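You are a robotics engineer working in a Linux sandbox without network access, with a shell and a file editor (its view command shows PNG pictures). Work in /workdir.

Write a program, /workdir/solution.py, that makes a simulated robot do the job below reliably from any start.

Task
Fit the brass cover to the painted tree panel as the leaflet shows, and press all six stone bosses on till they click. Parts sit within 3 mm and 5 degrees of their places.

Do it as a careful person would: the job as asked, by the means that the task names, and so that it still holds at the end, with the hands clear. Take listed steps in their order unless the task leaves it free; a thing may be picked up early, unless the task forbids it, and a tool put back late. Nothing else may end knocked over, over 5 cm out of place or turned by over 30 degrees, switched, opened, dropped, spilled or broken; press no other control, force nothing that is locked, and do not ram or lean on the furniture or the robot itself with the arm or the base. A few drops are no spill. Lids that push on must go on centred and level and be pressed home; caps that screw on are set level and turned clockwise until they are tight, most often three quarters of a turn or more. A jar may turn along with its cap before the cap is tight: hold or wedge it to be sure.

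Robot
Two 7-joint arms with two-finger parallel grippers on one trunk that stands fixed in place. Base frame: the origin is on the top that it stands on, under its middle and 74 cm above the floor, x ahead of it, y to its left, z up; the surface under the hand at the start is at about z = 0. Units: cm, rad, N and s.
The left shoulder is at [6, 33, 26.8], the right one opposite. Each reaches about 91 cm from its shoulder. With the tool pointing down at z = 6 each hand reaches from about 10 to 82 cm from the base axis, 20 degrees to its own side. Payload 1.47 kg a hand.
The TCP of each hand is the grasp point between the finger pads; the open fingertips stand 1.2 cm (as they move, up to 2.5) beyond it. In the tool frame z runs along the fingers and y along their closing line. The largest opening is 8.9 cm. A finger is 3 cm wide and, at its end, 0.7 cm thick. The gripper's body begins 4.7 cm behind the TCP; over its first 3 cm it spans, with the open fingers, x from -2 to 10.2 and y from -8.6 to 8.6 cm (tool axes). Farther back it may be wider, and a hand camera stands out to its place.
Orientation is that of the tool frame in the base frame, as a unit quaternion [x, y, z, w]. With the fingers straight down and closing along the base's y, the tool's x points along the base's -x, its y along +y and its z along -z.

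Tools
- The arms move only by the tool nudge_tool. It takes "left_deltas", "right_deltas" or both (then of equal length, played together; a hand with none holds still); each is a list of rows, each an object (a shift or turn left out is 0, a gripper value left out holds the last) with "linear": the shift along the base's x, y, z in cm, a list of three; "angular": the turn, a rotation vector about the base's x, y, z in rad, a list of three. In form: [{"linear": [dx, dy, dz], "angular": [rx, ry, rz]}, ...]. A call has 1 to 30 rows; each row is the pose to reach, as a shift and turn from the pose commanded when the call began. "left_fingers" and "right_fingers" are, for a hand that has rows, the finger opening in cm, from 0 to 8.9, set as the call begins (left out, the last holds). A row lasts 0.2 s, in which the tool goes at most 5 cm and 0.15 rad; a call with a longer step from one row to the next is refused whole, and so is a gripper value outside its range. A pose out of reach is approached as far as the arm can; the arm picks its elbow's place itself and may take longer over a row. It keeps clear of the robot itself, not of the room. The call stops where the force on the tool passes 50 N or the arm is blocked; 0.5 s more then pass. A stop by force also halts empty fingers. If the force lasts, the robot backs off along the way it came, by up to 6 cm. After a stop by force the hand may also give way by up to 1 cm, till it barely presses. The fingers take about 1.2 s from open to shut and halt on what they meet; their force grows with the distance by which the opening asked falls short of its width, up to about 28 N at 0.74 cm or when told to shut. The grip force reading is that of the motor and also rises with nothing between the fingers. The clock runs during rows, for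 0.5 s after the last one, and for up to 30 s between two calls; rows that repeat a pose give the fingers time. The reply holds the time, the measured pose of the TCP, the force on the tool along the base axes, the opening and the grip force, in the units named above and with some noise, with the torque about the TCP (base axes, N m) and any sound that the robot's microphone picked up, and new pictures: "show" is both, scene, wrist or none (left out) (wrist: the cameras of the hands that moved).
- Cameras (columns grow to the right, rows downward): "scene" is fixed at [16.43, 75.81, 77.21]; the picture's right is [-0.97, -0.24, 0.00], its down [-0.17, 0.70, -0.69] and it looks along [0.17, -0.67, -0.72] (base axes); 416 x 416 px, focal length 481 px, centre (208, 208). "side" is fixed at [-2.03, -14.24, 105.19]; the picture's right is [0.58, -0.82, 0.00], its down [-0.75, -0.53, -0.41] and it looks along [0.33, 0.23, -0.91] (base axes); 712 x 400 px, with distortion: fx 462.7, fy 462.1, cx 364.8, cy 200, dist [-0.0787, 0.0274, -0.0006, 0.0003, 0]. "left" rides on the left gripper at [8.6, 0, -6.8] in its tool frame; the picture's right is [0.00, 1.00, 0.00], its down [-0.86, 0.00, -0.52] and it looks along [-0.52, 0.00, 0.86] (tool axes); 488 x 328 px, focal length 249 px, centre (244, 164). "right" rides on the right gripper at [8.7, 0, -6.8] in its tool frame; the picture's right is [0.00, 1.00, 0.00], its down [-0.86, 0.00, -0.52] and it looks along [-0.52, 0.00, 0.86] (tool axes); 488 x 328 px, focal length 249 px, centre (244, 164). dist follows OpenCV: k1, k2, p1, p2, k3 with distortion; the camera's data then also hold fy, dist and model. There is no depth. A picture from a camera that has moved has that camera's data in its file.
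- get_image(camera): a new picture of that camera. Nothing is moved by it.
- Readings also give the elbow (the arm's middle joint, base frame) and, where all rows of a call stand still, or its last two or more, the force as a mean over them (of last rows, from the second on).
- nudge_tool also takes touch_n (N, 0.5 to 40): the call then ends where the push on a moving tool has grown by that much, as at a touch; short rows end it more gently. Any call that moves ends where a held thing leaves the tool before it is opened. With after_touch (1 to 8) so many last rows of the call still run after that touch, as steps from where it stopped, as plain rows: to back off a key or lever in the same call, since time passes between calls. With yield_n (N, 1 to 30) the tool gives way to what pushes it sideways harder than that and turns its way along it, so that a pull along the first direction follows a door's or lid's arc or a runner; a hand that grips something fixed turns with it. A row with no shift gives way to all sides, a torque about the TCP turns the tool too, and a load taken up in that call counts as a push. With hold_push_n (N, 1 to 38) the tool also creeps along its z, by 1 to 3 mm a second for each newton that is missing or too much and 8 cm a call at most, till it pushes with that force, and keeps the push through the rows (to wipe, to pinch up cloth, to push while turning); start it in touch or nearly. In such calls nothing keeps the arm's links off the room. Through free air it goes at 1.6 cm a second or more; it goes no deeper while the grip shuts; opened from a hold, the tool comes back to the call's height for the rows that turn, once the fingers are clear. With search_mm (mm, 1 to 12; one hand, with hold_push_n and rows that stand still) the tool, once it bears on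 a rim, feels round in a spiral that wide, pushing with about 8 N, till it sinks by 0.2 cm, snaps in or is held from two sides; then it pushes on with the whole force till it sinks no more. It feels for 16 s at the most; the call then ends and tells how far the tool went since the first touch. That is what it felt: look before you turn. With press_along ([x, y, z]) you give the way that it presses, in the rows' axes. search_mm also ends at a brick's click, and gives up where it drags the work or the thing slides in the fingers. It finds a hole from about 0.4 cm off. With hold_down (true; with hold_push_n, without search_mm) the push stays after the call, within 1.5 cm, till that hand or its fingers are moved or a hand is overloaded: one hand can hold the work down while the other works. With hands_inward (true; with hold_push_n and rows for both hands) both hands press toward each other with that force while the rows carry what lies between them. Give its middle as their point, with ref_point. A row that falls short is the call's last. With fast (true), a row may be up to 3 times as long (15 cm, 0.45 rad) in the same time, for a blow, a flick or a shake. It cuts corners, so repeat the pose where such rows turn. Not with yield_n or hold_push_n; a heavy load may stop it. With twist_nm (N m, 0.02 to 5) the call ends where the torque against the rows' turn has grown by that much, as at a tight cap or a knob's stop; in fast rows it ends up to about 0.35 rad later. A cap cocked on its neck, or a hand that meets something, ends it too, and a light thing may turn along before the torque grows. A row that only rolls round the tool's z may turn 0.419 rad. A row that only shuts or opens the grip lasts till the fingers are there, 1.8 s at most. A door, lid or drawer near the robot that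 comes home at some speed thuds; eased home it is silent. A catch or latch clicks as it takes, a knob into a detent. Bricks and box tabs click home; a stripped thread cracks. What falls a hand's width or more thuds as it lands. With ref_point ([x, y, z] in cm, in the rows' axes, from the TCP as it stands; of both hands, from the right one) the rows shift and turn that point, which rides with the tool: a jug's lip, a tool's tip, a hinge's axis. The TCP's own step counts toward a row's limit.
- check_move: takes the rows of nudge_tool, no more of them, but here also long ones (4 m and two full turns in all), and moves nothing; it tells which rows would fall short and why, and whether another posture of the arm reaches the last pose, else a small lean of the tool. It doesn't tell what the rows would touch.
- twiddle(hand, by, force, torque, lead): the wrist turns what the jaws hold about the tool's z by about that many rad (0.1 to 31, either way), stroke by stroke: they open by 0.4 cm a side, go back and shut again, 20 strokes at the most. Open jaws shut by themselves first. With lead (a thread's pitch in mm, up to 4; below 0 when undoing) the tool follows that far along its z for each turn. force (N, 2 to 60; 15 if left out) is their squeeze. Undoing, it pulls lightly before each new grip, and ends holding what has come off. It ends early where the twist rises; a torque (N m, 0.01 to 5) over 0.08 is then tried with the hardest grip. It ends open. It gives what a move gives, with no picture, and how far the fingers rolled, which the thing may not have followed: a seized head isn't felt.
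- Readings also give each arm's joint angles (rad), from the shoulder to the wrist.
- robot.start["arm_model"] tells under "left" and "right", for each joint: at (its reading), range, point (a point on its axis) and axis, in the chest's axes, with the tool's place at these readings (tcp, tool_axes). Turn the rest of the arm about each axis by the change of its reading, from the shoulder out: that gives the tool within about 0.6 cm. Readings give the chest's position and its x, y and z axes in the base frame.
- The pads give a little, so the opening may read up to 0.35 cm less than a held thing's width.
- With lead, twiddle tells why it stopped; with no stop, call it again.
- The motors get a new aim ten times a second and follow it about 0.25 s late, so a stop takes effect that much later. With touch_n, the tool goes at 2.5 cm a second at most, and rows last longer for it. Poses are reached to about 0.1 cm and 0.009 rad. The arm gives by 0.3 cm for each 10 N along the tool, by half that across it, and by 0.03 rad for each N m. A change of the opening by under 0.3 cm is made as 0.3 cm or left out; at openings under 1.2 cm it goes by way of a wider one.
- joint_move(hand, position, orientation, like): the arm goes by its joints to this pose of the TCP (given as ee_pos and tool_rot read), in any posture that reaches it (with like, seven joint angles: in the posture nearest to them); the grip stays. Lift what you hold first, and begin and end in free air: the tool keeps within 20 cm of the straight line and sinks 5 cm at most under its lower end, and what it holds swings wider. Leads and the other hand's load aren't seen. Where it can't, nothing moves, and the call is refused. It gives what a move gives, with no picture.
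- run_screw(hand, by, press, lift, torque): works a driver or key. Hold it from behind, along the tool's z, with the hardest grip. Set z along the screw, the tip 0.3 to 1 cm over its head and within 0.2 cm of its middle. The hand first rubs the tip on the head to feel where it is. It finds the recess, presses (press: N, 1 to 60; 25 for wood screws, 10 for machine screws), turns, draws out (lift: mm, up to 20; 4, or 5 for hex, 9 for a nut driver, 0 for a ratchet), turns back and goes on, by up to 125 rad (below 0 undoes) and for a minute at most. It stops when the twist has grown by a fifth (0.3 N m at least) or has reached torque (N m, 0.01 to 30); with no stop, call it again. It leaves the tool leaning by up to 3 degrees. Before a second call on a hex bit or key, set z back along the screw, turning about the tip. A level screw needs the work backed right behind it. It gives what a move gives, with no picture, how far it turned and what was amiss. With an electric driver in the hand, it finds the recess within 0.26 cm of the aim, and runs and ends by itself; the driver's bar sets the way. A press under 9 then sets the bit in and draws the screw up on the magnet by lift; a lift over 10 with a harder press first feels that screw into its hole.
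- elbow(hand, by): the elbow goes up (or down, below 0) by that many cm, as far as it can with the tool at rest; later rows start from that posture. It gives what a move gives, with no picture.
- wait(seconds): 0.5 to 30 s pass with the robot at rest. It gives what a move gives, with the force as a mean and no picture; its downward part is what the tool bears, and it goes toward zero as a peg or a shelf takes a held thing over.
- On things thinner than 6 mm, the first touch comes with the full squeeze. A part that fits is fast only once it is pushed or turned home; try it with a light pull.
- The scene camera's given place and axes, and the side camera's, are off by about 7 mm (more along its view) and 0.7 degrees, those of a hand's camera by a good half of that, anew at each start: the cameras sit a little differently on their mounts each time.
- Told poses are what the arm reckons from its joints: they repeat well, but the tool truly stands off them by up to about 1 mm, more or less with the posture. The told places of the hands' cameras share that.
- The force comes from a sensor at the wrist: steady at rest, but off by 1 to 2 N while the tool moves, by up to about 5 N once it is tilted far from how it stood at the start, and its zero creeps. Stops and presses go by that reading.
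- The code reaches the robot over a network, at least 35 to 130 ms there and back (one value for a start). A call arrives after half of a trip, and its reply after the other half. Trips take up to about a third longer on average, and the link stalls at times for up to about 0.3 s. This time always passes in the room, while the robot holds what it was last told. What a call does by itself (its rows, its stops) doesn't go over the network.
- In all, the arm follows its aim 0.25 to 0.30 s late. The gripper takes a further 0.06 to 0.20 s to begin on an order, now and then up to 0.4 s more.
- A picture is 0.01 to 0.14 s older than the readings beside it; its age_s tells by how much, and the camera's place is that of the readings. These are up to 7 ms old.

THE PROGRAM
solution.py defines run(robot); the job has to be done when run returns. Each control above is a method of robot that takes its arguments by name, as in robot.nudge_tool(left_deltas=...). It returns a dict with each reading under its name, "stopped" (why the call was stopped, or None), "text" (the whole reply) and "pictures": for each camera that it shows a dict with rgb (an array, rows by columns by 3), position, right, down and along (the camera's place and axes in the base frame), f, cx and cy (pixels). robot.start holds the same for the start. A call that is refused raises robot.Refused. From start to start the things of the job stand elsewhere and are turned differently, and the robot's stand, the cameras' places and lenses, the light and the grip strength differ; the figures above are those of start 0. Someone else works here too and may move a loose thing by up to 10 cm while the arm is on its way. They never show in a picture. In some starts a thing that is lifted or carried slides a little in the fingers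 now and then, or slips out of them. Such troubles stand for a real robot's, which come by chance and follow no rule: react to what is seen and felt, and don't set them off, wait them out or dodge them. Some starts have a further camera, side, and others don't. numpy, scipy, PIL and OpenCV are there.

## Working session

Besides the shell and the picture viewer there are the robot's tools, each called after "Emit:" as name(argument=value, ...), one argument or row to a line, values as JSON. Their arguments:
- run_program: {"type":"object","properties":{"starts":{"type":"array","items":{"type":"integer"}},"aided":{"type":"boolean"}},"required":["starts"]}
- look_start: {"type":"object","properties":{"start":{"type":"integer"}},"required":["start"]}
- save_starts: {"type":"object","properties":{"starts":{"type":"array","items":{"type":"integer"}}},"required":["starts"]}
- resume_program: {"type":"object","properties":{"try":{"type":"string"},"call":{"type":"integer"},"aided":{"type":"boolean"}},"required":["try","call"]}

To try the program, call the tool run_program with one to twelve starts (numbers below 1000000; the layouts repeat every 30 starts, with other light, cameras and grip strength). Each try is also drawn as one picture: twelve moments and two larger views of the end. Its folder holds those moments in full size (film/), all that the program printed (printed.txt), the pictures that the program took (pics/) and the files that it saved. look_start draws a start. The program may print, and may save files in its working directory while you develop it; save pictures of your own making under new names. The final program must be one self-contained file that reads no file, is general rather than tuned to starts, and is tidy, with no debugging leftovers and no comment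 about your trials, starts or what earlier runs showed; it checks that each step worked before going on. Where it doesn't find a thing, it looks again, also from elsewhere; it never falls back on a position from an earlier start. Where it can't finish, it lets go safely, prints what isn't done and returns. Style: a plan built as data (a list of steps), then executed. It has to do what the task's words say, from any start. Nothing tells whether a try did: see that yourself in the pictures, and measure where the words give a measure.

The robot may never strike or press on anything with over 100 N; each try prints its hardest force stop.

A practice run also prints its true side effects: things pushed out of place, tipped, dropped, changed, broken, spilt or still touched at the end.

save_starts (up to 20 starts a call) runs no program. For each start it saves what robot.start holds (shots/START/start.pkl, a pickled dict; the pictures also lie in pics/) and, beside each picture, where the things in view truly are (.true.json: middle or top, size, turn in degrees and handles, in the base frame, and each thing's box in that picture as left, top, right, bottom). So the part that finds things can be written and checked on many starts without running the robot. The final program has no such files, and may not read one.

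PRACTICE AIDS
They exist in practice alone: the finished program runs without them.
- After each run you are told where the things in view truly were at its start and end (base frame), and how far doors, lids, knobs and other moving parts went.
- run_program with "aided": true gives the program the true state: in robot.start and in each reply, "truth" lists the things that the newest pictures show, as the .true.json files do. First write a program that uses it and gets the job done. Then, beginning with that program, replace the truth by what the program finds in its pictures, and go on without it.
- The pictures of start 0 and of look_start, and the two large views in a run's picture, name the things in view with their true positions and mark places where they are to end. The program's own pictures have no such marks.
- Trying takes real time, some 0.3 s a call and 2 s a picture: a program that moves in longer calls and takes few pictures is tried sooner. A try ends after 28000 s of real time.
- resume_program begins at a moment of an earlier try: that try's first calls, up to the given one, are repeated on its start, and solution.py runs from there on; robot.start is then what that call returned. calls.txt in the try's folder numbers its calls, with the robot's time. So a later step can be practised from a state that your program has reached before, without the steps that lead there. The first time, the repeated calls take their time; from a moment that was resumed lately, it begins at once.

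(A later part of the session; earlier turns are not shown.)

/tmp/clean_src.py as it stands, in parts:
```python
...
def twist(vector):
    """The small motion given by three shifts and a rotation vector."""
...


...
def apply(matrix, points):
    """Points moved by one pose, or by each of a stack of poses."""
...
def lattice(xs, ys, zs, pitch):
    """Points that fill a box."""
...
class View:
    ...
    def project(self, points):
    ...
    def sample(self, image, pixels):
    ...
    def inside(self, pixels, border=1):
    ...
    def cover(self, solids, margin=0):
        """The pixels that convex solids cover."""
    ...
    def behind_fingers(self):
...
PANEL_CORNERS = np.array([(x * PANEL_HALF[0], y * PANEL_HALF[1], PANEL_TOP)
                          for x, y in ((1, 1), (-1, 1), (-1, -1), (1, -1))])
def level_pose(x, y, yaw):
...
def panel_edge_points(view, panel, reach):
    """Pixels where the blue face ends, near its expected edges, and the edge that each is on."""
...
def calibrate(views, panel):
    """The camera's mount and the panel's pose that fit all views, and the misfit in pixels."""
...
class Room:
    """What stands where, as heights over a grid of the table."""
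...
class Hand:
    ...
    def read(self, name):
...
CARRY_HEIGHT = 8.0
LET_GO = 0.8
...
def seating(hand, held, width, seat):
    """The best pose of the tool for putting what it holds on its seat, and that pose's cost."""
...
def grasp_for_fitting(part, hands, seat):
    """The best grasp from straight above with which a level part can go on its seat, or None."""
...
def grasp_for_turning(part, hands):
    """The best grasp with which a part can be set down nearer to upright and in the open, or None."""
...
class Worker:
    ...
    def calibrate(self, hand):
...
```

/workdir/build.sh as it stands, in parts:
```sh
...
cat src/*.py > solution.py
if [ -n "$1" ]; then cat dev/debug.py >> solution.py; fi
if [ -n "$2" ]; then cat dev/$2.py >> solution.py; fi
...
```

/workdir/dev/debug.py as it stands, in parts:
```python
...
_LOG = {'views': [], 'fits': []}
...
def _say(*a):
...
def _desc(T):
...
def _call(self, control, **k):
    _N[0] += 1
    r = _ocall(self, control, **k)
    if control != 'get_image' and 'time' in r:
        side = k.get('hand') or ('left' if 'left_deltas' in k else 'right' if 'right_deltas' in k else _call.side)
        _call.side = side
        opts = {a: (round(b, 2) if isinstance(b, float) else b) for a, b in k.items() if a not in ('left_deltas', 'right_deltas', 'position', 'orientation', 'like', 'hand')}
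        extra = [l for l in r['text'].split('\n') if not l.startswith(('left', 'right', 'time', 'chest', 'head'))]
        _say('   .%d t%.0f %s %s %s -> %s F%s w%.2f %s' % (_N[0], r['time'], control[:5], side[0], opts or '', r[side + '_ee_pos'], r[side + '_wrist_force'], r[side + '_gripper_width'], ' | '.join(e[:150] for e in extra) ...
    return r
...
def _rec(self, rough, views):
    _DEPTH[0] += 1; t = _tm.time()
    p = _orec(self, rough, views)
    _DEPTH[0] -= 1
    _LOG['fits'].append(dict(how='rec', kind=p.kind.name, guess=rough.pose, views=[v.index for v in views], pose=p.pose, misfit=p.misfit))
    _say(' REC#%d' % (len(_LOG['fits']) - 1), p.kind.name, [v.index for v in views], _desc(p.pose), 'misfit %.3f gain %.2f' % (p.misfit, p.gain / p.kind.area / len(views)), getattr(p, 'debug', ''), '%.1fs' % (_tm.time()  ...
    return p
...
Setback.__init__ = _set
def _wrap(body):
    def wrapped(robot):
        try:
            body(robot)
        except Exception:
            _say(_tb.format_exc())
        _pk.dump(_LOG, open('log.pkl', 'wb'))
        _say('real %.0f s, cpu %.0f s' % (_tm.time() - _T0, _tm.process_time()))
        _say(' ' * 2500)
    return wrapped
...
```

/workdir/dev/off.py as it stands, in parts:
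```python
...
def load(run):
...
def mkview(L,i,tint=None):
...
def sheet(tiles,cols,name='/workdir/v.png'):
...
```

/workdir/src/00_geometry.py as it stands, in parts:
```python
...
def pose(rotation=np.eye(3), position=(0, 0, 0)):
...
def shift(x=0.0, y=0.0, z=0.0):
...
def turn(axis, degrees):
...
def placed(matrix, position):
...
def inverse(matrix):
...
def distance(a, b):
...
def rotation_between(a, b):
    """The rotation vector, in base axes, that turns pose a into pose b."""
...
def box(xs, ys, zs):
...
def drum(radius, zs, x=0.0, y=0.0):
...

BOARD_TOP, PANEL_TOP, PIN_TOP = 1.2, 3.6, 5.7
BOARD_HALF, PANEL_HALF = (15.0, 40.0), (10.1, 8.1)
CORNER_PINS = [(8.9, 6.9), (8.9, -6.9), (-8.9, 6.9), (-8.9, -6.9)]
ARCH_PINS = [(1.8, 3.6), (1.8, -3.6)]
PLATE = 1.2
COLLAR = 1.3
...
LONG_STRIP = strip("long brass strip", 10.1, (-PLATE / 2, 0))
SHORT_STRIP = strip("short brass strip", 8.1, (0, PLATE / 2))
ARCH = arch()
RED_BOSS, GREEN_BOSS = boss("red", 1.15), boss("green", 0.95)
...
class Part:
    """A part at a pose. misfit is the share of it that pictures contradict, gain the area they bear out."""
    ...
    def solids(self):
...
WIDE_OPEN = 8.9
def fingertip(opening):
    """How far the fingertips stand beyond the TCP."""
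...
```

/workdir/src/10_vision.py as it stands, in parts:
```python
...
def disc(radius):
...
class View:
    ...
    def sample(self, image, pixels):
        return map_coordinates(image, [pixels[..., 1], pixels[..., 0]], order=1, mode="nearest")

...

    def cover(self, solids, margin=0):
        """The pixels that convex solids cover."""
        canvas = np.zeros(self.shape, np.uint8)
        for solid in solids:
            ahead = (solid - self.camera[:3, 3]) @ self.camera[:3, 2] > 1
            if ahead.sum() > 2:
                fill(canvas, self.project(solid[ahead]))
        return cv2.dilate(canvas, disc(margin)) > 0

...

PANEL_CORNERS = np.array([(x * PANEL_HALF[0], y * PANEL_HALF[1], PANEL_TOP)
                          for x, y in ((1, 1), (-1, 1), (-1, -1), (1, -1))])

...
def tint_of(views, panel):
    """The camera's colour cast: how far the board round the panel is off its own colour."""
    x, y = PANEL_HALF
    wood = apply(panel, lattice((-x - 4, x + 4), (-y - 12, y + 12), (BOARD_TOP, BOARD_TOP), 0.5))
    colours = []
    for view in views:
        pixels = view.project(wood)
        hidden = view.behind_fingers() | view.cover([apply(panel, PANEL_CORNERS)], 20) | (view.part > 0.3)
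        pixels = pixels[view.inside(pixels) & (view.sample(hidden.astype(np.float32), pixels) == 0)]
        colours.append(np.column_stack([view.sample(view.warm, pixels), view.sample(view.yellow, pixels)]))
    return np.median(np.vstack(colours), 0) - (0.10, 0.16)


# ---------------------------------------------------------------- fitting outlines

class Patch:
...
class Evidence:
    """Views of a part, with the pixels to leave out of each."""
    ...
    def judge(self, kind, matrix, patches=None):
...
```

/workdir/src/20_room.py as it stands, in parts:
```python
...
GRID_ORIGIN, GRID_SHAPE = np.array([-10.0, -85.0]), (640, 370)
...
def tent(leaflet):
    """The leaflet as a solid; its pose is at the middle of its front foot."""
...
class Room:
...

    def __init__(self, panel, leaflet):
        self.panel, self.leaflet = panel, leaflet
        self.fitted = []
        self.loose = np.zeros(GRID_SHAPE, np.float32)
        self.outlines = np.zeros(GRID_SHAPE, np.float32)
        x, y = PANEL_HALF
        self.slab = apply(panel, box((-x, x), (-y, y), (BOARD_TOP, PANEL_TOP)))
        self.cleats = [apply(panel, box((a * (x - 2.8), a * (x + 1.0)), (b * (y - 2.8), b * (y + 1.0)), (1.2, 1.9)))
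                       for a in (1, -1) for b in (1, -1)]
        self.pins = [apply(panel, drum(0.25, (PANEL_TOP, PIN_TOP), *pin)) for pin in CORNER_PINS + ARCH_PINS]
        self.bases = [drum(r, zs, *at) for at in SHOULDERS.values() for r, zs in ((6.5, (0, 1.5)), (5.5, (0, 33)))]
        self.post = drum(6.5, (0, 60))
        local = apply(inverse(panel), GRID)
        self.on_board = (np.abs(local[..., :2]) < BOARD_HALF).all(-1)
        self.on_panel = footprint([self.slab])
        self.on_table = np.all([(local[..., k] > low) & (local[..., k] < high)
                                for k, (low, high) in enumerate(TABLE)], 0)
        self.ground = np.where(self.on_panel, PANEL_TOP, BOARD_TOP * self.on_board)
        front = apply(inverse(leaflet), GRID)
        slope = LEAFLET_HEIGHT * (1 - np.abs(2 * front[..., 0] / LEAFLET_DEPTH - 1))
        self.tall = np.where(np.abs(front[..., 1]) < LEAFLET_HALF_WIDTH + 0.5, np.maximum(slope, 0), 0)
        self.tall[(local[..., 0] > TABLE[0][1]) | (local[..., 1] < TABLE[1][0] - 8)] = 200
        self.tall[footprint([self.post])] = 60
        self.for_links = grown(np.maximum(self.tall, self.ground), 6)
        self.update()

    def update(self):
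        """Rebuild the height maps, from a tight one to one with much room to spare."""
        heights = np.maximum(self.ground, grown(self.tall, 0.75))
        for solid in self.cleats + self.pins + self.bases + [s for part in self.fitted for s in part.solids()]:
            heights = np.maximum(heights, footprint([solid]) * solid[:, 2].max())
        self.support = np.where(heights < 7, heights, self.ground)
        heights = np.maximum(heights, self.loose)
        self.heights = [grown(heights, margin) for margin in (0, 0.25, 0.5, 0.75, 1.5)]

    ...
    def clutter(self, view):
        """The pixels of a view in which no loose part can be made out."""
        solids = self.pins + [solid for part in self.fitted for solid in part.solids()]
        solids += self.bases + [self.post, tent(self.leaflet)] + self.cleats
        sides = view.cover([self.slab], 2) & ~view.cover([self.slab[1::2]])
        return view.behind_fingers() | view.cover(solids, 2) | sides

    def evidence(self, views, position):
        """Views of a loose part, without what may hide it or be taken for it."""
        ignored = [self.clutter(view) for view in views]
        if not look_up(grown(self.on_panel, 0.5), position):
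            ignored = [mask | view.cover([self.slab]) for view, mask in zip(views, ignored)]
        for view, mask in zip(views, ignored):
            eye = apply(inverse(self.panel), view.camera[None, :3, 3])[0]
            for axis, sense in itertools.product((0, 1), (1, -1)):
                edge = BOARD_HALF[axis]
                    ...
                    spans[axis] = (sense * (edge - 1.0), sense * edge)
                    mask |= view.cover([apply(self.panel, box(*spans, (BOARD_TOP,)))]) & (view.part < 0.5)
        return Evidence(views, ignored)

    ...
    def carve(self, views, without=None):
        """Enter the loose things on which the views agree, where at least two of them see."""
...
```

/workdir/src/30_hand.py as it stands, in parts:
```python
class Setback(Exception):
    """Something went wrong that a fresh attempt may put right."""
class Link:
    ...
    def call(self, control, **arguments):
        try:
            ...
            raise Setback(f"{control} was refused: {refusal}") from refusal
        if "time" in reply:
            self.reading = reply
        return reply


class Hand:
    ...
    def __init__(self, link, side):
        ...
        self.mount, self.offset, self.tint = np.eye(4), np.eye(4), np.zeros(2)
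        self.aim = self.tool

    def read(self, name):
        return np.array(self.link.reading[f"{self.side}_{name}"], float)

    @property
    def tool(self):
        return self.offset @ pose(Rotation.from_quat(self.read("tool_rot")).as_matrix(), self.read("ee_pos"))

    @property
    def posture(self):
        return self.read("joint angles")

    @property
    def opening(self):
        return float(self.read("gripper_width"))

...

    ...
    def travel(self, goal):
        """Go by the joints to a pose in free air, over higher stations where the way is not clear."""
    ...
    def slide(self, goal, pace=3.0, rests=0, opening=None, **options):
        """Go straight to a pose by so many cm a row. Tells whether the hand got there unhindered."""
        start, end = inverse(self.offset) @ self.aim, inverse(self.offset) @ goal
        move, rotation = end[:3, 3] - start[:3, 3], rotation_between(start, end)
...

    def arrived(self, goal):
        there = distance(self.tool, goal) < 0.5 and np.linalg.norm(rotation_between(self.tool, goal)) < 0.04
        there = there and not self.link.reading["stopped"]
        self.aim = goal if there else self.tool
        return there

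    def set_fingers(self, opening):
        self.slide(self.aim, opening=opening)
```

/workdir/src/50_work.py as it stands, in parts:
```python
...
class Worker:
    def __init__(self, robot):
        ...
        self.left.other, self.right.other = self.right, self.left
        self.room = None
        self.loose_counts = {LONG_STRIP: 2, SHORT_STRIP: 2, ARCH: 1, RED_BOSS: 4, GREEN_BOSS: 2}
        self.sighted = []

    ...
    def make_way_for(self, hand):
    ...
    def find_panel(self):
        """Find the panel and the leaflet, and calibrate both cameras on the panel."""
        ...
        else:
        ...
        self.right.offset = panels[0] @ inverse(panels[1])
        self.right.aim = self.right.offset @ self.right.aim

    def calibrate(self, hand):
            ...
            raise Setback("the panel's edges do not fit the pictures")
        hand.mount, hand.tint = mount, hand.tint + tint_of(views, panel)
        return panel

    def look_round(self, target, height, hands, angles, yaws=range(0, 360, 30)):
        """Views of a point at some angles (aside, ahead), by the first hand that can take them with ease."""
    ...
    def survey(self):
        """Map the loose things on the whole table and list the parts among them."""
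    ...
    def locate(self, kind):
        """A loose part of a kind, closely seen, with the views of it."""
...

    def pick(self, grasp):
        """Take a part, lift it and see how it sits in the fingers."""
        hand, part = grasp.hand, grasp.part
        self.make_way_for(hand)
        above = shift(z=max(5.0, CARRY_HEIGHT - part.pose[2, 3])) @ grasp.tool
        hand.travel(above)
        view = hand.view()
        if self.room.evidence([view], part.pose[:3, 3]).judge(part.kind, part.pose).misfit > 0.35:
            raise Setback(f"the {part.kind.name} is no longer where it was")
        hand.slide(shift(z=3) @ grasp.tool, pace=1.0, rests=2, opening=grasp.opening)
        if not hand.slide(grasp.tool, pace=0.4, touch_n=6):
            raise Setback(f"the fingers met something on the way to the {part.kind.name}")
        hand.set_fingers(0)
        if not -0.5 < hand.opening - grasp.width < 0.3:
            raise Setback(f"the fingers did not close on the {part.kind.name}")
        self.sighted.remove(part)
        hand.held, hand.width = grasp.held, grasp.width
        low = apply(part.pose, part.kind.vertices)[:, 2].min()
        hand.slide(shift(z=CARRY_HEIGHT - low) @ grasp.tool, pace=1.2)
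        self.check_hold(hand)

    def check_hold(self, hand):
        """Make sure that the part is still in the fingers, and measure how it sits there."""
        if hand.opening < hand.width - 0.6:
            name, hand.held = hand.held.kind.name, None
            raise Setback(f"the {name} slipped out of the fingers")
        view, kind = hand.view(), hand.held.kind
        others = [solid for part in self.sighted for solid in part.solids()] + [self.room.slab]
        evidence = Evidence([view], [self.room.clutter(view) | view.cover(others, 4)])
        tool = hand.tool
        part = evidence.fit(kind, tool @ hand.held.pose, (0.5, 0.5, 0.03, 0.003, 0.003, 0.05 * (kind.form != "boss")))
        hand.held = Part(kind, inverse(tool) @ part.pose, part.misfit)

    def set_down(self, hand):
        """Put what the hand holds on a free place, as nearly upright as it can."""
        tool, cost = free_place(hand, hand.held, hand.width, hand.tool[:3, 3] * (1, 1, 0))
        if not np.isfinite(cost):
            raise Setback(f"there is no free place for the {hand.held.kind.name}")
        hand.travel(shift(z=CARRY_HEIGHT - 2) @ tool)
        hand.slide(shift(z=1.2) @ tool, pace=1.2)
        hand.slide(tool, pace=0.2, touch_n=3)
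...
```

```bash
cd /workdir && cat > /tmp/b.py <<'EOF'
exec(open('/workdir/dev/off.py').read())
for run in (6,7,8):
  L=load(run); P=L['panel']
  for r in (range(3,8),range(8,13)):
    views=[mkview(L,i) for i in r]
    m,p,e=calibrate(views,P)
    found=[panel_edge_points(v,p,2) for v in views]
    for mode in ('none','inset','px','both'):
      def misses(x):
        d=x[9] if mode in('inset','both') else 0; px=x[10] if mode in ('px','both') else 0
        C=PANEL_CORNERS-np.sign(PANEL_CORNERS)*(d,d,0)
        corners=apply(level_pose(*x[6:9]),C)
        gaps=[x[:6]/[0.5,0.5,0.8,.01,.01,.01],x[9:]*0.1]
        for view,(edges,pixels) in zip(views,found):
            view.camera=view.told@twist(x[:6]); ends=view.project(corners)
            along=(np.roll(ends,-1,0)-ends)[edges]; away=pixels-ends[edges]
            gaps.append((away[:,0]*along[:,1]-away[:,1]*along[:,0])/np.hypot(*along.T)+px)
        return np.concatenate(gaps)
      x=least_squares(misses,np.r_[np.zeros(6),p[:2,3],0,0,0],loss='soft_l1',f_scale=0.3,x_scale='jac').x
      print(run,views[0].side,mode,'mount',np.round(x[:3],3),np.round(np.degrees(x[3:6]),2),'panel',np.round(x[6:8],3),'inset %.3f px %.2f'%tuple(x[9:]),'med %.3f'%np.median(np.abs(misses(x))))
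EOF
python3 /tmp/b.py; python3 - <<'EOF'
exec(open('/workdir/dev/off.py').read())
L=load(8)
a=mkview(L,25).raw; b=mkview(load(6),5).raw
sheet([cv2.resize(a[0:100,190:340],None,fx=4,fy=4,interpolation=cv2.INTER_CUBIC),cv2.resize(b[0:100,110:260],None,fx=4,fy=4,interpolation=cv2.INTER_CUBIC)],2)
EOF
```

```text
6 left none mount [-0.27  0.11  0.47] [-0.08 -0.13 -0.  ] panel [35.9   0.14] inset -0.000 px -0.00 med 0.121
6 left inset mount [-0.27  0.11  0.49] [-0.08 -0.13  0.  ] panel [35.9   0.14] inset 0.008 px -0.00 med 0.120
6 left px mount [-0.27  0.11  0.48] [-0.08 -0.13  0.  ] panel [35.9   0.14] inset 0.000 px -0.06 med 0.118
6 left both mount [-0.27  0.11  0.48] [-0.08 -0.13  0.  ] panel [35.9   0.14] inset 0.000 px -0.05 med 0.117
6 right none mount [ 0.12 -0.2   0.18] [-0.05  0.38  0.39] panel [35.86  0.01] inset 0.000 px -0.00 med 0.162
6 right inset mount [ 0.12 -0.2   0.16] [-0.05  0.38  0.39] panel [35.86  0.01] inset -0.010 px -0.00 med 0.161
6 right px mount [ 0.12 -0.19  0.16] [-0.06  0.39  0.4 ] panel [35.86  0.01] inset -0.000 px 0.12 med 0.167
6 right both mount [ 0.11 -0.19  0.22] [-0.06  0.39  0.42] panel [35.86  0.01] inset 0.050 px 0.39 med 0.167
7 left none mount [ 0.05 -0.15 -1.2 ] [-0.48  0.29  0.08] panel [35.94 -9.81] inset 0.000 px -0.00 med 0.134
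7 left inset mount [ 0.05 -0.16 -1.22] [-0.48  0.29  0.08] panel [35.94 -9.81] inset -0.006 px -0.00 med 0.133
7 left px mount [ 0.05 -0.16 -1.23] [-0.49  0.29  0.08] panel [35.94 -9.81] inset 0.000 px 0.08 med 0.134
7 left both mount [ 0.05 -0.15 -1.19] [-0.49  0.29  0.08] panel [35.94 -9.8 ] inset 0.031 px 0.24 med 0.132
7 right none mount [-0.07 -0.04 -0.35] [ 0.29 -0.11 -0.1 ] panel [35.93 -9.89] inset 0.000 px -0.00 med 0.134
7 right inset mount [-0.07 -0.04 -0.32] [ 0.3  -0.11 -0.1 ] panel [35.93 -9.89] inset 0.014 px -0.00 med 0.123
7 right px mount [-0.07 -0.04 -0.34] [ 0.3  -0.11 -0.1 ] panel [35.93 -9.89] inset -0.000 px -0.05 med 0.128
7 right both mount [-0.07 -0.04 -0.29] [ 0.29 -0.11 -0.11] panel [35.93 -9.89] inset 0.043 px 0.18 med 0.117
8 left none mount [ 0.06 -0.13 -1.22] [-0.41  0.26  0.09] panel [35.95 -9.8 ] inset -0.000 px 0.00 med 0.127
8 left inset mount [ 0.06 -0.13 -1.24] [-0.42  0.26  0.09] panel [35.95 -9.8 ] inset -0.008 px 0.00 med 0.124
8 left px mount [ 0.06 -0.13 -1.23] [-0.42  0.26  0.09] panel [35.95 -9.8 ] inset 0.000 px 0.06 med 0.123
8 left both mount [ 0.06 -0.13 -1.23] [-0.42  0.26  0.09] panel [35.95 -9.8 ] inset 0.006 px 0.09 med 0.124
8 right none mount [-0.07 -0.04 -0.35] [ 0.29 -0.07 -0.29] panel [35.92 -9.89] inset 0.000 px -0.00 med 0.136
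8 right inset mount [-0.07 -0.04 -0.3 ] [ 0.3  -0.07 -0.29] panel [35.92 -9.89] inset 0.019 px -0.00 med 0.129
8 right px mount [-0.07 -0.04 -0.34] [ 0.3  -0.07 -0.29] panel [35.92 -9.89] inset -0.000 px -0.07 med 0.132
8 right both mount [-0.07 -0.04 -0.27] [ 0.29 -0.08 -0.29] panel [35.92 -9.89] inset 0.058 px 0.25 med 0.124
```

View /workdir/v.png

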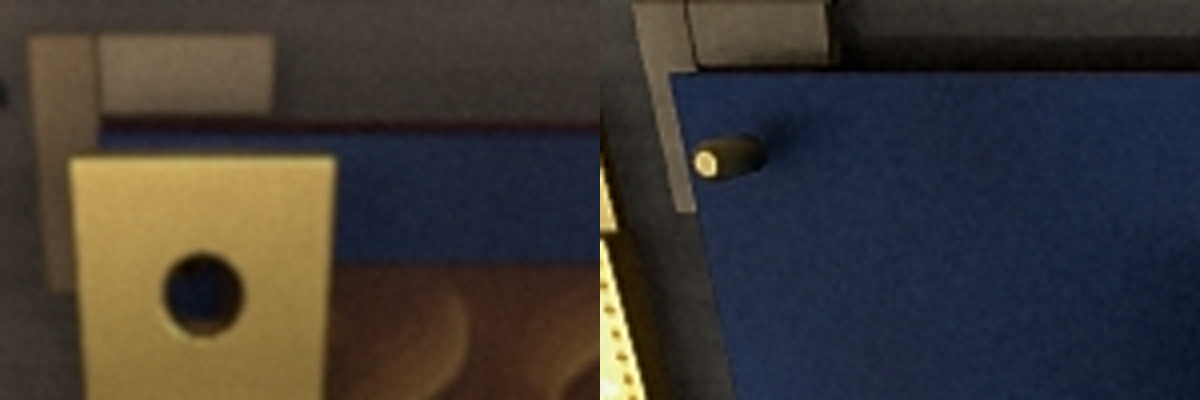

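```bash
cd /workdir && cat > /tmp/b.py <<'EOF'
exec(open('/workdir/dev/off.py').read())
for run in (6,8):
  L=load(run); P=L['panel']
  for r in (range(3,8),range(8,13)):
    views=[mkview(L,i) for i in r]
    m,p,e=calibrate(views,P); room=Room(p,L['leaflet'])
    out=[]
    for name,xs,ys,z0 in (('crown',(-2,5),(-2.5,2.5),3.6),('ground',(-8,-4),(-5,5),3.6),('board',(-14,-11.5),(-8,8),1.2),('board2',(-6,6),(-13,-10),1.2)):
        sc=[];zs=np.arange(-0.3,0.41,0.05)
        for dz in zs:
            pts=apply(p,lattice(xs,ys,(z0+dz,z0+dz),0.05))
            vals=[]
            for v in views:
                px=v.project(pts); ok=v.inside(px)&(v.sample((v.behind_fingers()|v.cover(room.pins,2)|(v.cover([room.slab],2)&(z0<2))).astype(np.float32),px)==0)
                g=np.log(v.rgb[...,1]+6); g=g-cv2.GaussianBlur(g,(0,0),4)
                vals.append(np.where(ok,v.sample(v.yellow if z0>2 else g,px),np.nan))
            vals=np.array(vals); c=[]
            for i in range(5):
                for j in range(i):
                    ok=np.isfinite(vals[i])&np.isfinite(vals[j])
                    if ok.sum()>1500: c.append(np.corrcoef(vals[i][ok],vals[j][ok])[0,1])
            sc.append(np.mean(c) if c else 0)
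        k=int(np.argmax(sc)); out.append('%s %.2f (%.2f)'%(name,zs[k],sc[k]))
    print(run,views[0].side,out)
EOF
python3 /tmp/b.py
```

```text
6 left ['crown 0.05 (0.98)', 'ground 0.05 (0.99)', 'board 0.20 (0.51)', 'board2 0.05 (0.67)']
6 right ['crown 0.05 (0.98)', 'ground 0.05 (0.99)', 'board 0.15 (0.47)', 'board2 0.05 (0.51)']
8 left ['crown 0.10 (0.99)', 'ground 0.15 (0.99)', 'board 0.30 (0.36)', 'board2 0.35 (0.46)']
8 right ['crown 0.10 (0.99)', 'ground 0.10 (0.99)', 'board 0.15 (0.55)', 'board2 0.40 (0.30)']
```

```bash
cd /workdir
python3 - <<'EOF'
p='src/00_geometry.py'; s=open(p).read()
s=s.replace("BOARD_TOP, PANEL_TOP, PIN_TOP = 1.2, 3.6, 5.7","BOARD_TOP, BLUE_TOP, PANEL_TOP, PIN_TOP = 1.2, 3.5, 3.6, 5.7")
open(p,'w').write(s)

p='src/10_vision.py'; s=open(p).read()
s=s.replace("(x * PANEL_HALF[0], y * PANEL_HALF[1], PANEL_TOP)\n","(x * PANEL_HALF[0], y * PANEL_HALF[1], BLUE_TOP)\n")
s=s.replace('''# ---------------------------------------------------------------- fitting outlines
''','''class Painting:
    """The colours of the painted tree, by which the panel is followed when it shifts in its cleats."""

    def __init__(self, views, panel, hidden):
        points = lattice((-7.4, 7.4), (-5.4, 5.4), (PANEL_TOP, PANEL_TOP), 0.1)
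        colours, counts = np.zeros((2, len(points)))
        for view, mask in zip(views, hidden):
            pixels = view.project(apply(panel, points))
            shown = view.shows(pixels, mask)
            colours, counts = colours + shown * view.sample(view.yellow, pixels), counts + shown
        self.points, self.colours = points[counts > 0], (colours / np.maximum(counts, 1))[counts > 0]

    def follow(self, view, panel, hidden):
        """The panel's pose as a view has it, or None if the view shows too little of the painting."""
        def moved(values):
            return panel @ level_pose(*values[:3]) @ shift(z=values[3])

        def misses(values, image):
            colours = view.sample(image, view.project(apply(moved(values), points)))
            gaps = (colours - colours.mean()) / (colours.std() + 1e-6) - known
            return np.r_[gaps, 10 * values[3]]

        shown = view.shows(view.project(apply(panel, self.points)), hidden)
        if (self.colours[shown] > 0).sum() < 0.3 * (self.colours > 0).sum():
            return None
        points, known = self.points[shown], (self.colours[shown] - self.colours[shown].mean()) / self.colours[shown].std()
        values = np.zeros(4)
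        for blur in (4, 1):
            image = cv2.GaussianBlur(view.yellow, (0, 0), blur)
            values = least_squares(misses, values, loss="soft_l1", f_scale=0.4, x_scale=(1, 1, 0.2, 1),
                                   diff_step=None, args=(image,), max_nfev=25).x
        self.debug = values, np.mean(misses(values, image) ** 2), shown.mean()
        return panel @ level_pose(*values[:3]) if np.mean(misses(values, image) ** 2) < 0.25 else None


# ---------------------------------------------------------------- fitting outlines
''')
s=s.replace('''    def cover(self''','''    def shows(self, pixels, hidden):
        return self.inside(pixels) & (self.sample(hidden.astype(np.float32), pixels) == 0)

    def cover(self''')
s=s.replace("pixels = pixels[view.inside(pixels) & (view.sample(hidden.astype(np.float32), pixels) == 0)]","pixels = pixels[view.shows(pixels, hidden)]")
s=s.replace('''return map_coordinates(image, [pixels[..., 1], pixels[..., 0]], order=1, mode="nearest")''','''return map_coordinates(image, [pixels[..., 1], pixels[..., 0]], output=float, order=1, mode="nearest")''')
s=s.replace("diff_step=None, args","args")
open(p,'w').write(s)

p='src/20_room.py'; s=open(p).read()
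a=s.index("    def __init__(self, panel, leaflet):"); b=s.index("        self.bases =")
s=s[:a]+'''    def __init__(self, panel, leaflet):
        self.board, self.panel, self.leaflet = panel, panel, leaflet
        self.places = []
        self.loose = np.zeros(GRID_SHAPE, np.float32)
        self.outlines = np.zeros(GRID_SHAPE, np.float32)
        x, y = PANEL_HALF
        self.slab = apply(panel, box((-x, x), (-y, y), (BOARD_TOP, PANEL_TOP)))
        self.cleats = [apply(panel, box((a * (x - 2.8), a * (x + 1.0)), (b * (y - 2.8), b * (y + 1.0)), (1.2, 1.9)))
                       for a in (1, -1) for b in (1, -1)]
'''+s[b:]
s=s.replace('''    def update(self):''','''    @property
    def pins(self):
        return [apply(self.panel, drum(0.25, (PANEL_TOP, PIN_TOP), *pin)) for pin in CORNER_PINS + ARCH_PINS]

    @property
    def fitted(self):
        """The solids of the parts that are in their places."""
        return [solid for kind, place in self.places for solid in Part(kind, self.panel @ place).solids()]

    def update(self):''')
s=s.replace("self.bases + [s for part in self.fitted for s in part.solids()]:","self.bases + self.fitted:")
s=s.replace('''        solids = self.pins + [solid for part in self.fitted for solid in part.solids()]
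        solids += self.bases + [self.post, tent(self.leaflet)] + self.cleats
''','''        solids = self.pins + self.fitted + self.bases + [self.post, tent(self.leaflet)] + self.cleats
''')
s=s.replace("eye = apply(inverse(self.panel)","eye = apply(inverse(self.board)").replace("apply(self.panel, box(*spans","apply(self.board, box(*spans")
open(p,'w').write(s)

p='src/30_hand.py'; s=open(p).read()
s=s.replace('''        if "time" in reply:
            self.reading = reply
''','''        if "time" in reply:
            self.reading = reply
        if reply.get("heard"):
            self.sounds.append(str(reply["heard"]))
''')
s=s.replace("        self.aim = self.tool\n\n","        self.width = 0.0\n\n",1)
s=s.replace("start, end = inverse(self.offset) @ self.aim, inverse","start, end = inverse(self.offset) @ self.tool, inverse")
a=s.index("    def arrived(")
s=s[:a]+'''    def arrived(self, goal):
        there = distance(self.tool, goal) < 0.5 and np.linalg.norm(rotation_between(self.tool, goal)) < 0.04
        return there and not self.link.reading["stopped"]

    def set_fingers(self, opening):
        self.slide(self.tool, opening=opening)

    def rise(self, height, pace=1.2):
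        return self.slide(shift(z=height) @ self.tool, pace)
'''
open(p,'w').write(s)

p='src/50_work.py'; s=open(p).read()
s=s.replace("        self.right.aim = self.right.offset @ self.right.aim\n","")
s=s.replace('''        hand.mount, hand.tint = mount, hand.tint + tint_of(views, panel)
''','''        hand.mount, hand.tint = mount, hand.tint + tint_of(views, panel)
        if hand is self.left:
            self.painting = Painting(views, panel, [self.room.clutter(view) for view in views])
''')
s=s.replace("        self.room = None\n","        self.room = self.painting = None\n")
a=s.index("    def pick(")
s=s[:a]+'''    def pick(self, grasp):
        """Take a part, lift it and see how it sits in the fingers."""
        hand, part = grasp.hand, grasp.part
        self.make_way_for(hand)
        hand.travel(shift(z=max(5.0, CARRY_HEIGHT - part.pose[2, 3])) @ grasp.tool)
        view = hand.view()
        seen = self.room.evidence([view], part.pose[:3, 3]).judge(part.kind, part.pose)
        if seen.misfit > 0.35:
            raise Setback(f"the {part.kind.name} is no longer where it was")
        hand.slide(shift(z=2.5) @ grasp.tool, pace=1.0, rests=2, opening=grasp.opening)
        if not hand.slide(grasp.tool, pace=0.4, touch_n=6):
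            raise Setback(f"the fingers met something on the way to the {part.kind.name}")
        hand.set_fingers(0)
        if not -0.5 < hand.opening - grasp.width < 0.3:
            raise Setback(f"the fingers did not close on the {part.kind.name}")
        self.sighted.remove(part)
        slack = (inverse(hand.tool) @ grasp.tool)[:3, 3] * (1, 0, 1)
        hand.held, hand.width = Part(part.kind, shift(*slack) @ grasp.held.pose), grasp.width
        hand.rise(CARRY_HEIGHT - apply(part.pose, part.kind.vertices)[:, 2].min())
        self.check_hold(hand, hand.view())

    def check_hold(self, hand, view):
        """Make sure that the part is still in the fingers, and measure how it sits there."""
        kind = hand.held.kind
        if hand.opening < hand.width - 0.6:
            raise Setback(f"the {kind.name} slipped out of the fingers")
        others = [solid for part in self.sighted for solid in part.solids()]
        evidence = Evidence([view], [self.room.clutter(view) | view.cover(others, 4)])
        tool = hand.tool
        part = evidence.fit(kind, tool @ hand.held.pose, (0.5, 0.5, 0.03, 0.003, 0.003, 0.05 * (kind.form != "boss")))
        if kind.form != "boss" and not getattr(hand.held, "measured", 0):
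            hand.held = Part(kind, inverse(tool) @ part.pose, part.misfit)
            hand.held.measured = 1

    def set_down(self, hand):
        """Put what the hand holds on a free place, as nearly upright as it can."""
        tool, cost = free_place(hand, hand.held, hand.width, hand.tool[:3, 3] * (1, 1, 0))
        if not np.isfinite(cost):
            raise Setback(f"there is no free place for the {hand.held.kind.name}")
        hand.travel(shift(z=CARRY_HEIGHT - 2) @ tool)
        self.check_hold(hand, hand.view())
        hand.slide(shift(z=1.2) @ tool, pace=1.2)
        hand.slide(tool, pace=0.2, touch_n=3)
        self.sighted.append(Part(hand.held.kind, hand.tool @ hand.held.pose))
        self.let_go(hand)
        hand.rise(5)

    def let_go(self, hand):
        hand.set_fingers(hand.width + LET_GO)
        hand.held = None
        hand.slide(hand.tool @ shift(z=-2.5), pace=0.6)

    def fetch(self, kind, place):
        """A hand that holds a part of a kind, ready to put it in its place."""
        for _ in range(5):
            part, views = self.locate(kind)
            self.room.carve(views, without=part)
            grasp = grasp_for_fitting(part, self.hands, self.room.panel @ place)
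            if grasp:
                self.pick(grasp)
                return grasp.hand
            grasp = grasp_for_turning(part, self.hands)
            if grasp is None:
                raise Setback(f"the {kind.name} cannot be grasped where it lies")
            self.pick(grasp)
            self.set_down(grasp.hand)
        raise Setback(f"the {kind.name} does not come to lie flat")

    def follow_panel(self, hand, view):
        held = [apply(hand.tool, solid) for solid in hand.held.solids()] if hand.held else []
        panel = self.painting.follow(view, self.room.panel, self.room.clutter(view) | view.cover(held, 5))
        if panel is not None:
            self.room.panel = panel

    def put_on(self, hand, place):
        """Lower what the hand holds onto its pins, and let go of it there."""
        kind = hand.held.kind
        tool, cost = seating(hand, hand.held, hand.width, self.room.panel @ place)
        if not np.isfinite(cost):
            raise Setback(f"the {kind.name} cannot reach its place as it is held")
        seat = inverse(self.room.panel) @ tool @ hand.held.pose
        to_pin_tops = PIN_TOP - place[2, 3] + kind.underside
        hand.travel(shift(z=to_pin_tops + CARRY_HEIGHT - PIN_TOP) @ tool)
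        view = hand.view()
        self.check_hold(hand, view)
        self.follow_panel(hand, view)
        tool = self.room.panel @ seat @ inverse(hand.held.pose)
        for gap in (1.0, 0.35):
            hand.slide(shift(z=to_pin_tops + gap) @ tool, pace=0.5)
        self.link.sounds.clear()
        hand.slide(shift(z=-0.5) @ tool, pace=0.12, touch_n=7)
        allowed = 0.4 if kind.form == "boss" else 0.25
        self.note(hand, tool)
        if hand.tool[2, 3] - tool[2, 3] > allowed:
            hand.slide(hand.tool, rests=2, search_mm=3, hold_push_n=10)
            self.note(hand, tool)
        if hand.tool[2, 3] - tool[2, 3] > allowed:
            raise Setback(f"the {kind.name} does not go down on its pins")
        hand.view()
        self.let_go(hand)

    def note(self, hand, tool):
        print("DEPTH", np.round(hand.tool[:3, 3] - tool[:3, 3], 2), np.round(np.degrees(rotation_between(tool, hand.tool)), 1))

    def clicked(self):
        return any(word in sound for sound in self.link.sounds for word in ("snap", "click"))

    def press(self, hand, kind, place):
        """Press a boss home with the shut fingertips."""
        top = apply(self.room.panel @ place, [(0, 0, kind.vertices[:, 2].max())])[0]
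        on_top = placed(hand.tool, top) @ shift(z=-fingertip(0))
        for pace in (0.12, 0.16, 0.2):
            if self.clicked():
                return
            hand.set_fingers(0)
            hand.slide(shift(z=0.5) @ on_top)
            hand.slide(shift(z=-2) @ on_top, pace=pace, touch_n=40)
            self.note(hand, on_top)
            hand.slide(shift(z=0.8) @ on_top, pace=0.5)
        if not self.clicked():
            print("NOCLICK")

    def fit(self, step):
        hand = self.fetch(step.kind, step.place)
        self.put_on(hand, step.place)
        if step.kind.form == "boss":
            self.press(hand, step.kind, step.place)
        hand.rise(5)
        self.follow_panel(hand, hand.view())
        self.room.places.append((step.kind, step.place))
        self.loose_counts[step.kind] -= 1
        self.room.update()

    def recover(self):
        """Bring both hands into free air, empty."""
        for hand in self.hands:
            if hand.held and hand.opening < hand.width - 0.6:
                hand.held = None
            if not hand.held and hand.tool[2, 3] < 10:
                hand.set_fingers(min(WIDE_OPEN, hand.opening + LET_GO))
            if hand.tool[2, 3] < 11:
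                hand.rise(11 - hand.tool[2, 3])
            if hand.held:
                self.set_down(hand)

    def carry_out(self, step):
        """Fit one part, with fresh attempts after setbacks. Tells whether it is done."""
        for _ in range(6):
            try:
                self.recover()
                self.fit(step)
                return True
            except Setback as setback:
                print(f"{step.name}: {setback}")
        return False

    def stand_clear(self):
        self.recover()
        for hand in self.hands:
            self.make_way_for(hand)
'''
open(p,'w').write(s)

open('src/60_plan.py','w').write('''

# ---------------------------------------------------------------- the plan

@dataclass
class Step:
    """A part to fit, with its place in the panel's frame."""
    name: str
    kind: Kind
    place: np.ndarray


def build_plan():
    """The leaflet's steps, in its order."""
    plate, boss_height = PANEL_TOP + PLATE / 2, PANEL_TOP + PLATE + COLLAR / 2
    x, y = CORNER_PINS[0]
    corners = ["top left", "top right", "bottom left", "bottom right"]
    return [
        Step("right long strip", LONG_STRIP, shift(0, -y, plate)),
        Step("left long strip", LONG_STRIP, shift(0, y, plate)),
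        Step("top short strip", SHORT_STRIP, shift(x, 0, plate) @ turn(Z, 90)),
        Step("bottom short strip", SHORT_STRIP, shift(-x, 0, plate) @ turn(Z, 90)),
        *[Step(f"{corner} red boss", RED_BOSS, shift(*pin, boss_height)) for corner, pin in zip(corners, CORNER_PINS)],
        Step("arch", ARCH, shift(ARCH_PINS[0][0], 0, plate)),
        *[Step(f"{side} green boss", GREEN_BOSS, shift(*pin, boss_height))
          for side, pin in zip(("left", "right"), ARCH_PINS)],
    ]


def run(robot):
    worker, undone = Worker(robot), build_plan()
    try:
        worker.find_panel()
        worker.survey()
        while undone and worker.carry_out(undone[0]):
            undone.pop(0)
        worker.stand_clear()
    except Setback as setback:
        print(f"Stopped: {setback}")
    print("Not done: " + ", ".join(step.name for step in undone) if undone else "The cover is fitted.")
''')

p='dev/debug.py'; s=open(p).read()
s=s.replace("def _wrap(body):",'''_ofollow = Painting.follow
def _follow(self, view, panel, hidden):
    self.debug = None
    r = _ofollow(self, view, panel, hidden)
    _say(' PANEL v%d' % view.index, None if r is None else _desc(r), self.debug and (np.round(self.debug[0] * (1, 1, 57.3, 1), 2), '%.2f %.2f' % self.debug[1:]))
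    return r
Painting.follow = _follow
_ocarry = Worker.carry_out
def _carry(self, step):
    _say('STEP', step.name, 't%.0f' % self.link.reading['time'])
    return _ocarry(self, step)
Worker.carry_out = _carry
_ojudge = Evidence.judge
def _judge(self, kind, matrix, patches=None):
    p = _ojudge(self, kind, matrix, patches)
    if patches is None:
        _LOG['fits'].append(dict(how='judge', kind=kind.name, guess=matrix, views=[v.index for v in self.views], pose=p.pose, misfit=p.misfit, ignored=[np.packbits(m) for m in self.ignored]))
        _say(' JUDGE#%d' % (len(_LOG['fits']) - 1), kind.name, [v.index for v in self.views], 'misfit %.3f gain %.2f' % (p.misfit, p.gain / kind.area / len(self.views)))
    return p
Evidence.judge = _judge
_ofree = free_place
def free_place(hand, held, width, near):
    T, c = _ofree(hand, held, width, near)
    _say(' FREE', None if T is None else (_desc(T), _desc(T @ held.pose)), '%.1f' % c)
    return T, c
def _wrap(body):''')
s=s.replace("e[:150]","e[:70]").replace("getattr(p, 'debug', '')","str(getattr(p, 'debug', '')).replace('np.float64', '')")
s=s.replace("if not l.startswith(('left', 'right', 'time', 'chest', 'head'))]","if not l.startswith(('left', 'right', 'time', 'chest', 'head pan'))]")
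open(p,'w').write(s)
EOF
cat > /tmp/a.py <<'EOF'
exec(open('/workdir/dev/off.py').read())
L=load(8); P=L['panel']; room=Room(P,L['leaflet'])
cal={'left':[mkview(L,i) for i in range(3,8)],'right':[mkview(L,i) for i in range(8,13)]}
res={s:calibrate(c,P) for s,c in cal.items()}
P=res['left'][1]; off={'left':np.eye(4),'right':P@inverse(res['right'][1])}
room=Room(P,L['leaflet'])
pt=Painting(cal['left'],P,[room.clutter(v) for v in cal['left']])
for i in [16,17,20,25,26,27,28,33,34,35,36,41,42,43,44,49,50,51,52,58,59,60,61,67,68,69,70,76,77,79,85,86,87,88,94,95,96,97,103,104,105,106]:
    v=mkview(L,i); v.camera=off[v.side]@v.told@res[v.side][0]
    t=time.time(); pt.debug=None
    r=pt.follow(v,P,room.clutter(v)|(cv2.dilate(cv2.erode(v.part,disc(3)),disc(7))>0.5))
    print(i,v.side[0],'cam',np.round(v.camera[:3,3]-P[:3,3],0),r is not None,pt.debug and (np.round(pt.debug[0]*(1,1,57.3,1),2),'%.2f %.2f'%pt.debug[1:]),'%.1fs'%(time.time()-t))
EOF
python3 /tmp/a.py
```

```text
16 r cam [ 1. -4. 34.] True (array([ 0.01,  0.01,  0.01, -0.05]), '0.01 0.49') 0.1s
17 l cam [22.  4. 35.] True (array([0.16, 0.01, 0.01, 0.23]), '0.03 0.80') 0.1s
20 l cam [-4. -2. 35.] True (array([ 0.02, -0.02, -0.03, -0.  ]), '0.01 0.47') 0.1s
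25 l cam [-11.  -7.  18.] True (array([ 0.12,  0.08, -0.04, -0.11]), '0.01 0.58') 0.1s
26 l cam [-11.  -7.  16.] True (array([ 0.09,  0.07, -0.09, -0.13]), '0.02 0.52') 0.1s
27 l cam [-11.  -7.  14.] True (array([ 0.12,  0.17,  0.28, -0.12]), '0.02 0.44') 0.1s
28 l cam [-11.  -7.  21.] True (array([ 0.04,  0.1 ,  0.33, -0.08]), '0.01 0.67') 0.1s
33 r cam [-11.   7.  18.] True (array([ 0.17, -0.04,  0.39, -0.2 ]), '0.02 0.60') 0.1s
34 r cam [-11.   7.  16.] True (array([ 0.14, -0.05,  0.44, -0.18]), '0.03 0.55') 0.1s
35 r cam [-11.   7.  13.] True (array([ 0.19, -0.06,  0.57, -0.21]), '0.05 0.46') 0.1s
36 r cam [-11.   7.  21.] True (array([ 0.15, -0.02,  0.39, -0.2 ]), '0.01 0.68') 0.1s
41 r cam [ 9.  9. 18.] True (array([-0.16, -0.08,  0.31, -0.26]), '0.04 0.73') 0.1s
42 r cam [ 9.  9. 16.] True (array([-0.15, -0.1 ,  0.31, -0.23]), '0.05 0.67') 0.1s
43 r cam [ 9.  9. 14.] True (array([-0.15, -0.08,  0.24, -0.16]), '0.06 0.54') 0.1s
44 r cam [ 9.  9. 21.] True (array([-0.11, -0.05,  0.15, -0.26]), '0.04 0.77') 0.1s
49 r cam [-9. 11. 18.] True (array([ 0.2 , -0.09,  0.27, -0.28]), '0.04 0.68') 0.1s
50 r cam [-9. 11. 16.] True (array([ 0.21, -0.08,  0.29, -0.22]), '0.04 0.59') 0.1s
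51 r cam [-9. 10. 13.] True (array([ 0.12, -0.18,  0.61, -0.16]), '0.05 0.39') 0.1s
52 r cam [-10.  10.  21.] True (array([ 0.1 , -0.21,  0.79, -0.3 ]), '0.04 0.73') 0.1s
58 l cam [15.  0. 18.] True (array([-0.19, -0.06,  0.86, -0.08]), '0.02 0.72') 0.2s
59 l cam [16.  0. 16.] True (array([-0.19, -0.07,  0.86, -0.1 ]), '0.02 0.67') 0.1s
60 l cam [15.  0. 15.] True (array([-0.2 , -0.08,  0.92, -0.09]), '0.03 0.58') 0.2s
61 l cam [15.  0. 22.] True (array([-0.15, -0.05,  0.85, -0.11]), '0.02 0.75') 0.1s
67 l cam [ 16. -13.  18.] False None 0.0s
68 l cam [ 15. -13.  17.] False None 0.0s
69 l cam [ 15. -13.  15.] False None 0.0s
70 l cam [ 15. -13.  22.] True (array([-0.05, -0.07,  0.69,  0.06]), '0.02 0.39') 0.1s
76 l cam [-4. -1. 18.] True (array([ 0.02, -0.02,  0.63, -0.15]), '0.06 0.35') 0.1s
77 l cam [-4. -1. 17.] True (array([ 0.02, -0.  ,  0.53, -0.16]), '0.07 0.33') 0.1s
79 l cam [-5. -1. 22.] True (array([ 0.  ,  0.05,  0.31, -0.13]), '0.04 0.38') 0.1s
85 l cam [ -4. -15.  18.] True (array([-0.01,  0.14,  0.34, -0.08]), '0.05 0.71') 0.1s
86 l cam [ -4. -15.  16.] True (array([-0.01,  0.15,  0.39, -0.07]), '0.05 0.56') 0.1s
87 l cam [ -5. -15.  15.] True (array([-0.13,  0.2 ,  0.06, -0.04]), '0.05 0.43') 0.1s
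88 l cam [ -5. -15.  23.] True (array([-0.17,  0.12,  0.01, -0.01]), '0.04 0.83') 0.1s
94 l cam [ 5. -9. 18.] False None 0.0s
95 l cam [ 5. -9. 17.] False None 0.0s
96 l cam [ 5. -9. 14.] True (array([-0.11, -0.02, -0.08,  0.05]), '0.07 0.42') 0.1s
97 l cam [ 5. -9. 22.] True (array([-0.16,  0.05,  0.07, -0.04]), '0.02 0.60') 0.1s
103 l cam [10. -1. 18.] True (array([-0.16,  0.02, -0.19, -0.05]), '0.06 0.48') 0.1s
104 l cam [10. -1. 17.] True (array([-0.15,  0.02, -0.36, -0.02]), '0.09 0.46') 0.1s
105 l cam [ 9. -1. 15.] True (array([-0.16,  0.03, -0.5 ,  0.05]), '0.13 0.45') 0.1s
106 l cam [ 9. -1. 22.] True (array([-0.16,  0.06,  0.13,  0.03]), '0.04 0.57') 0.1s
```

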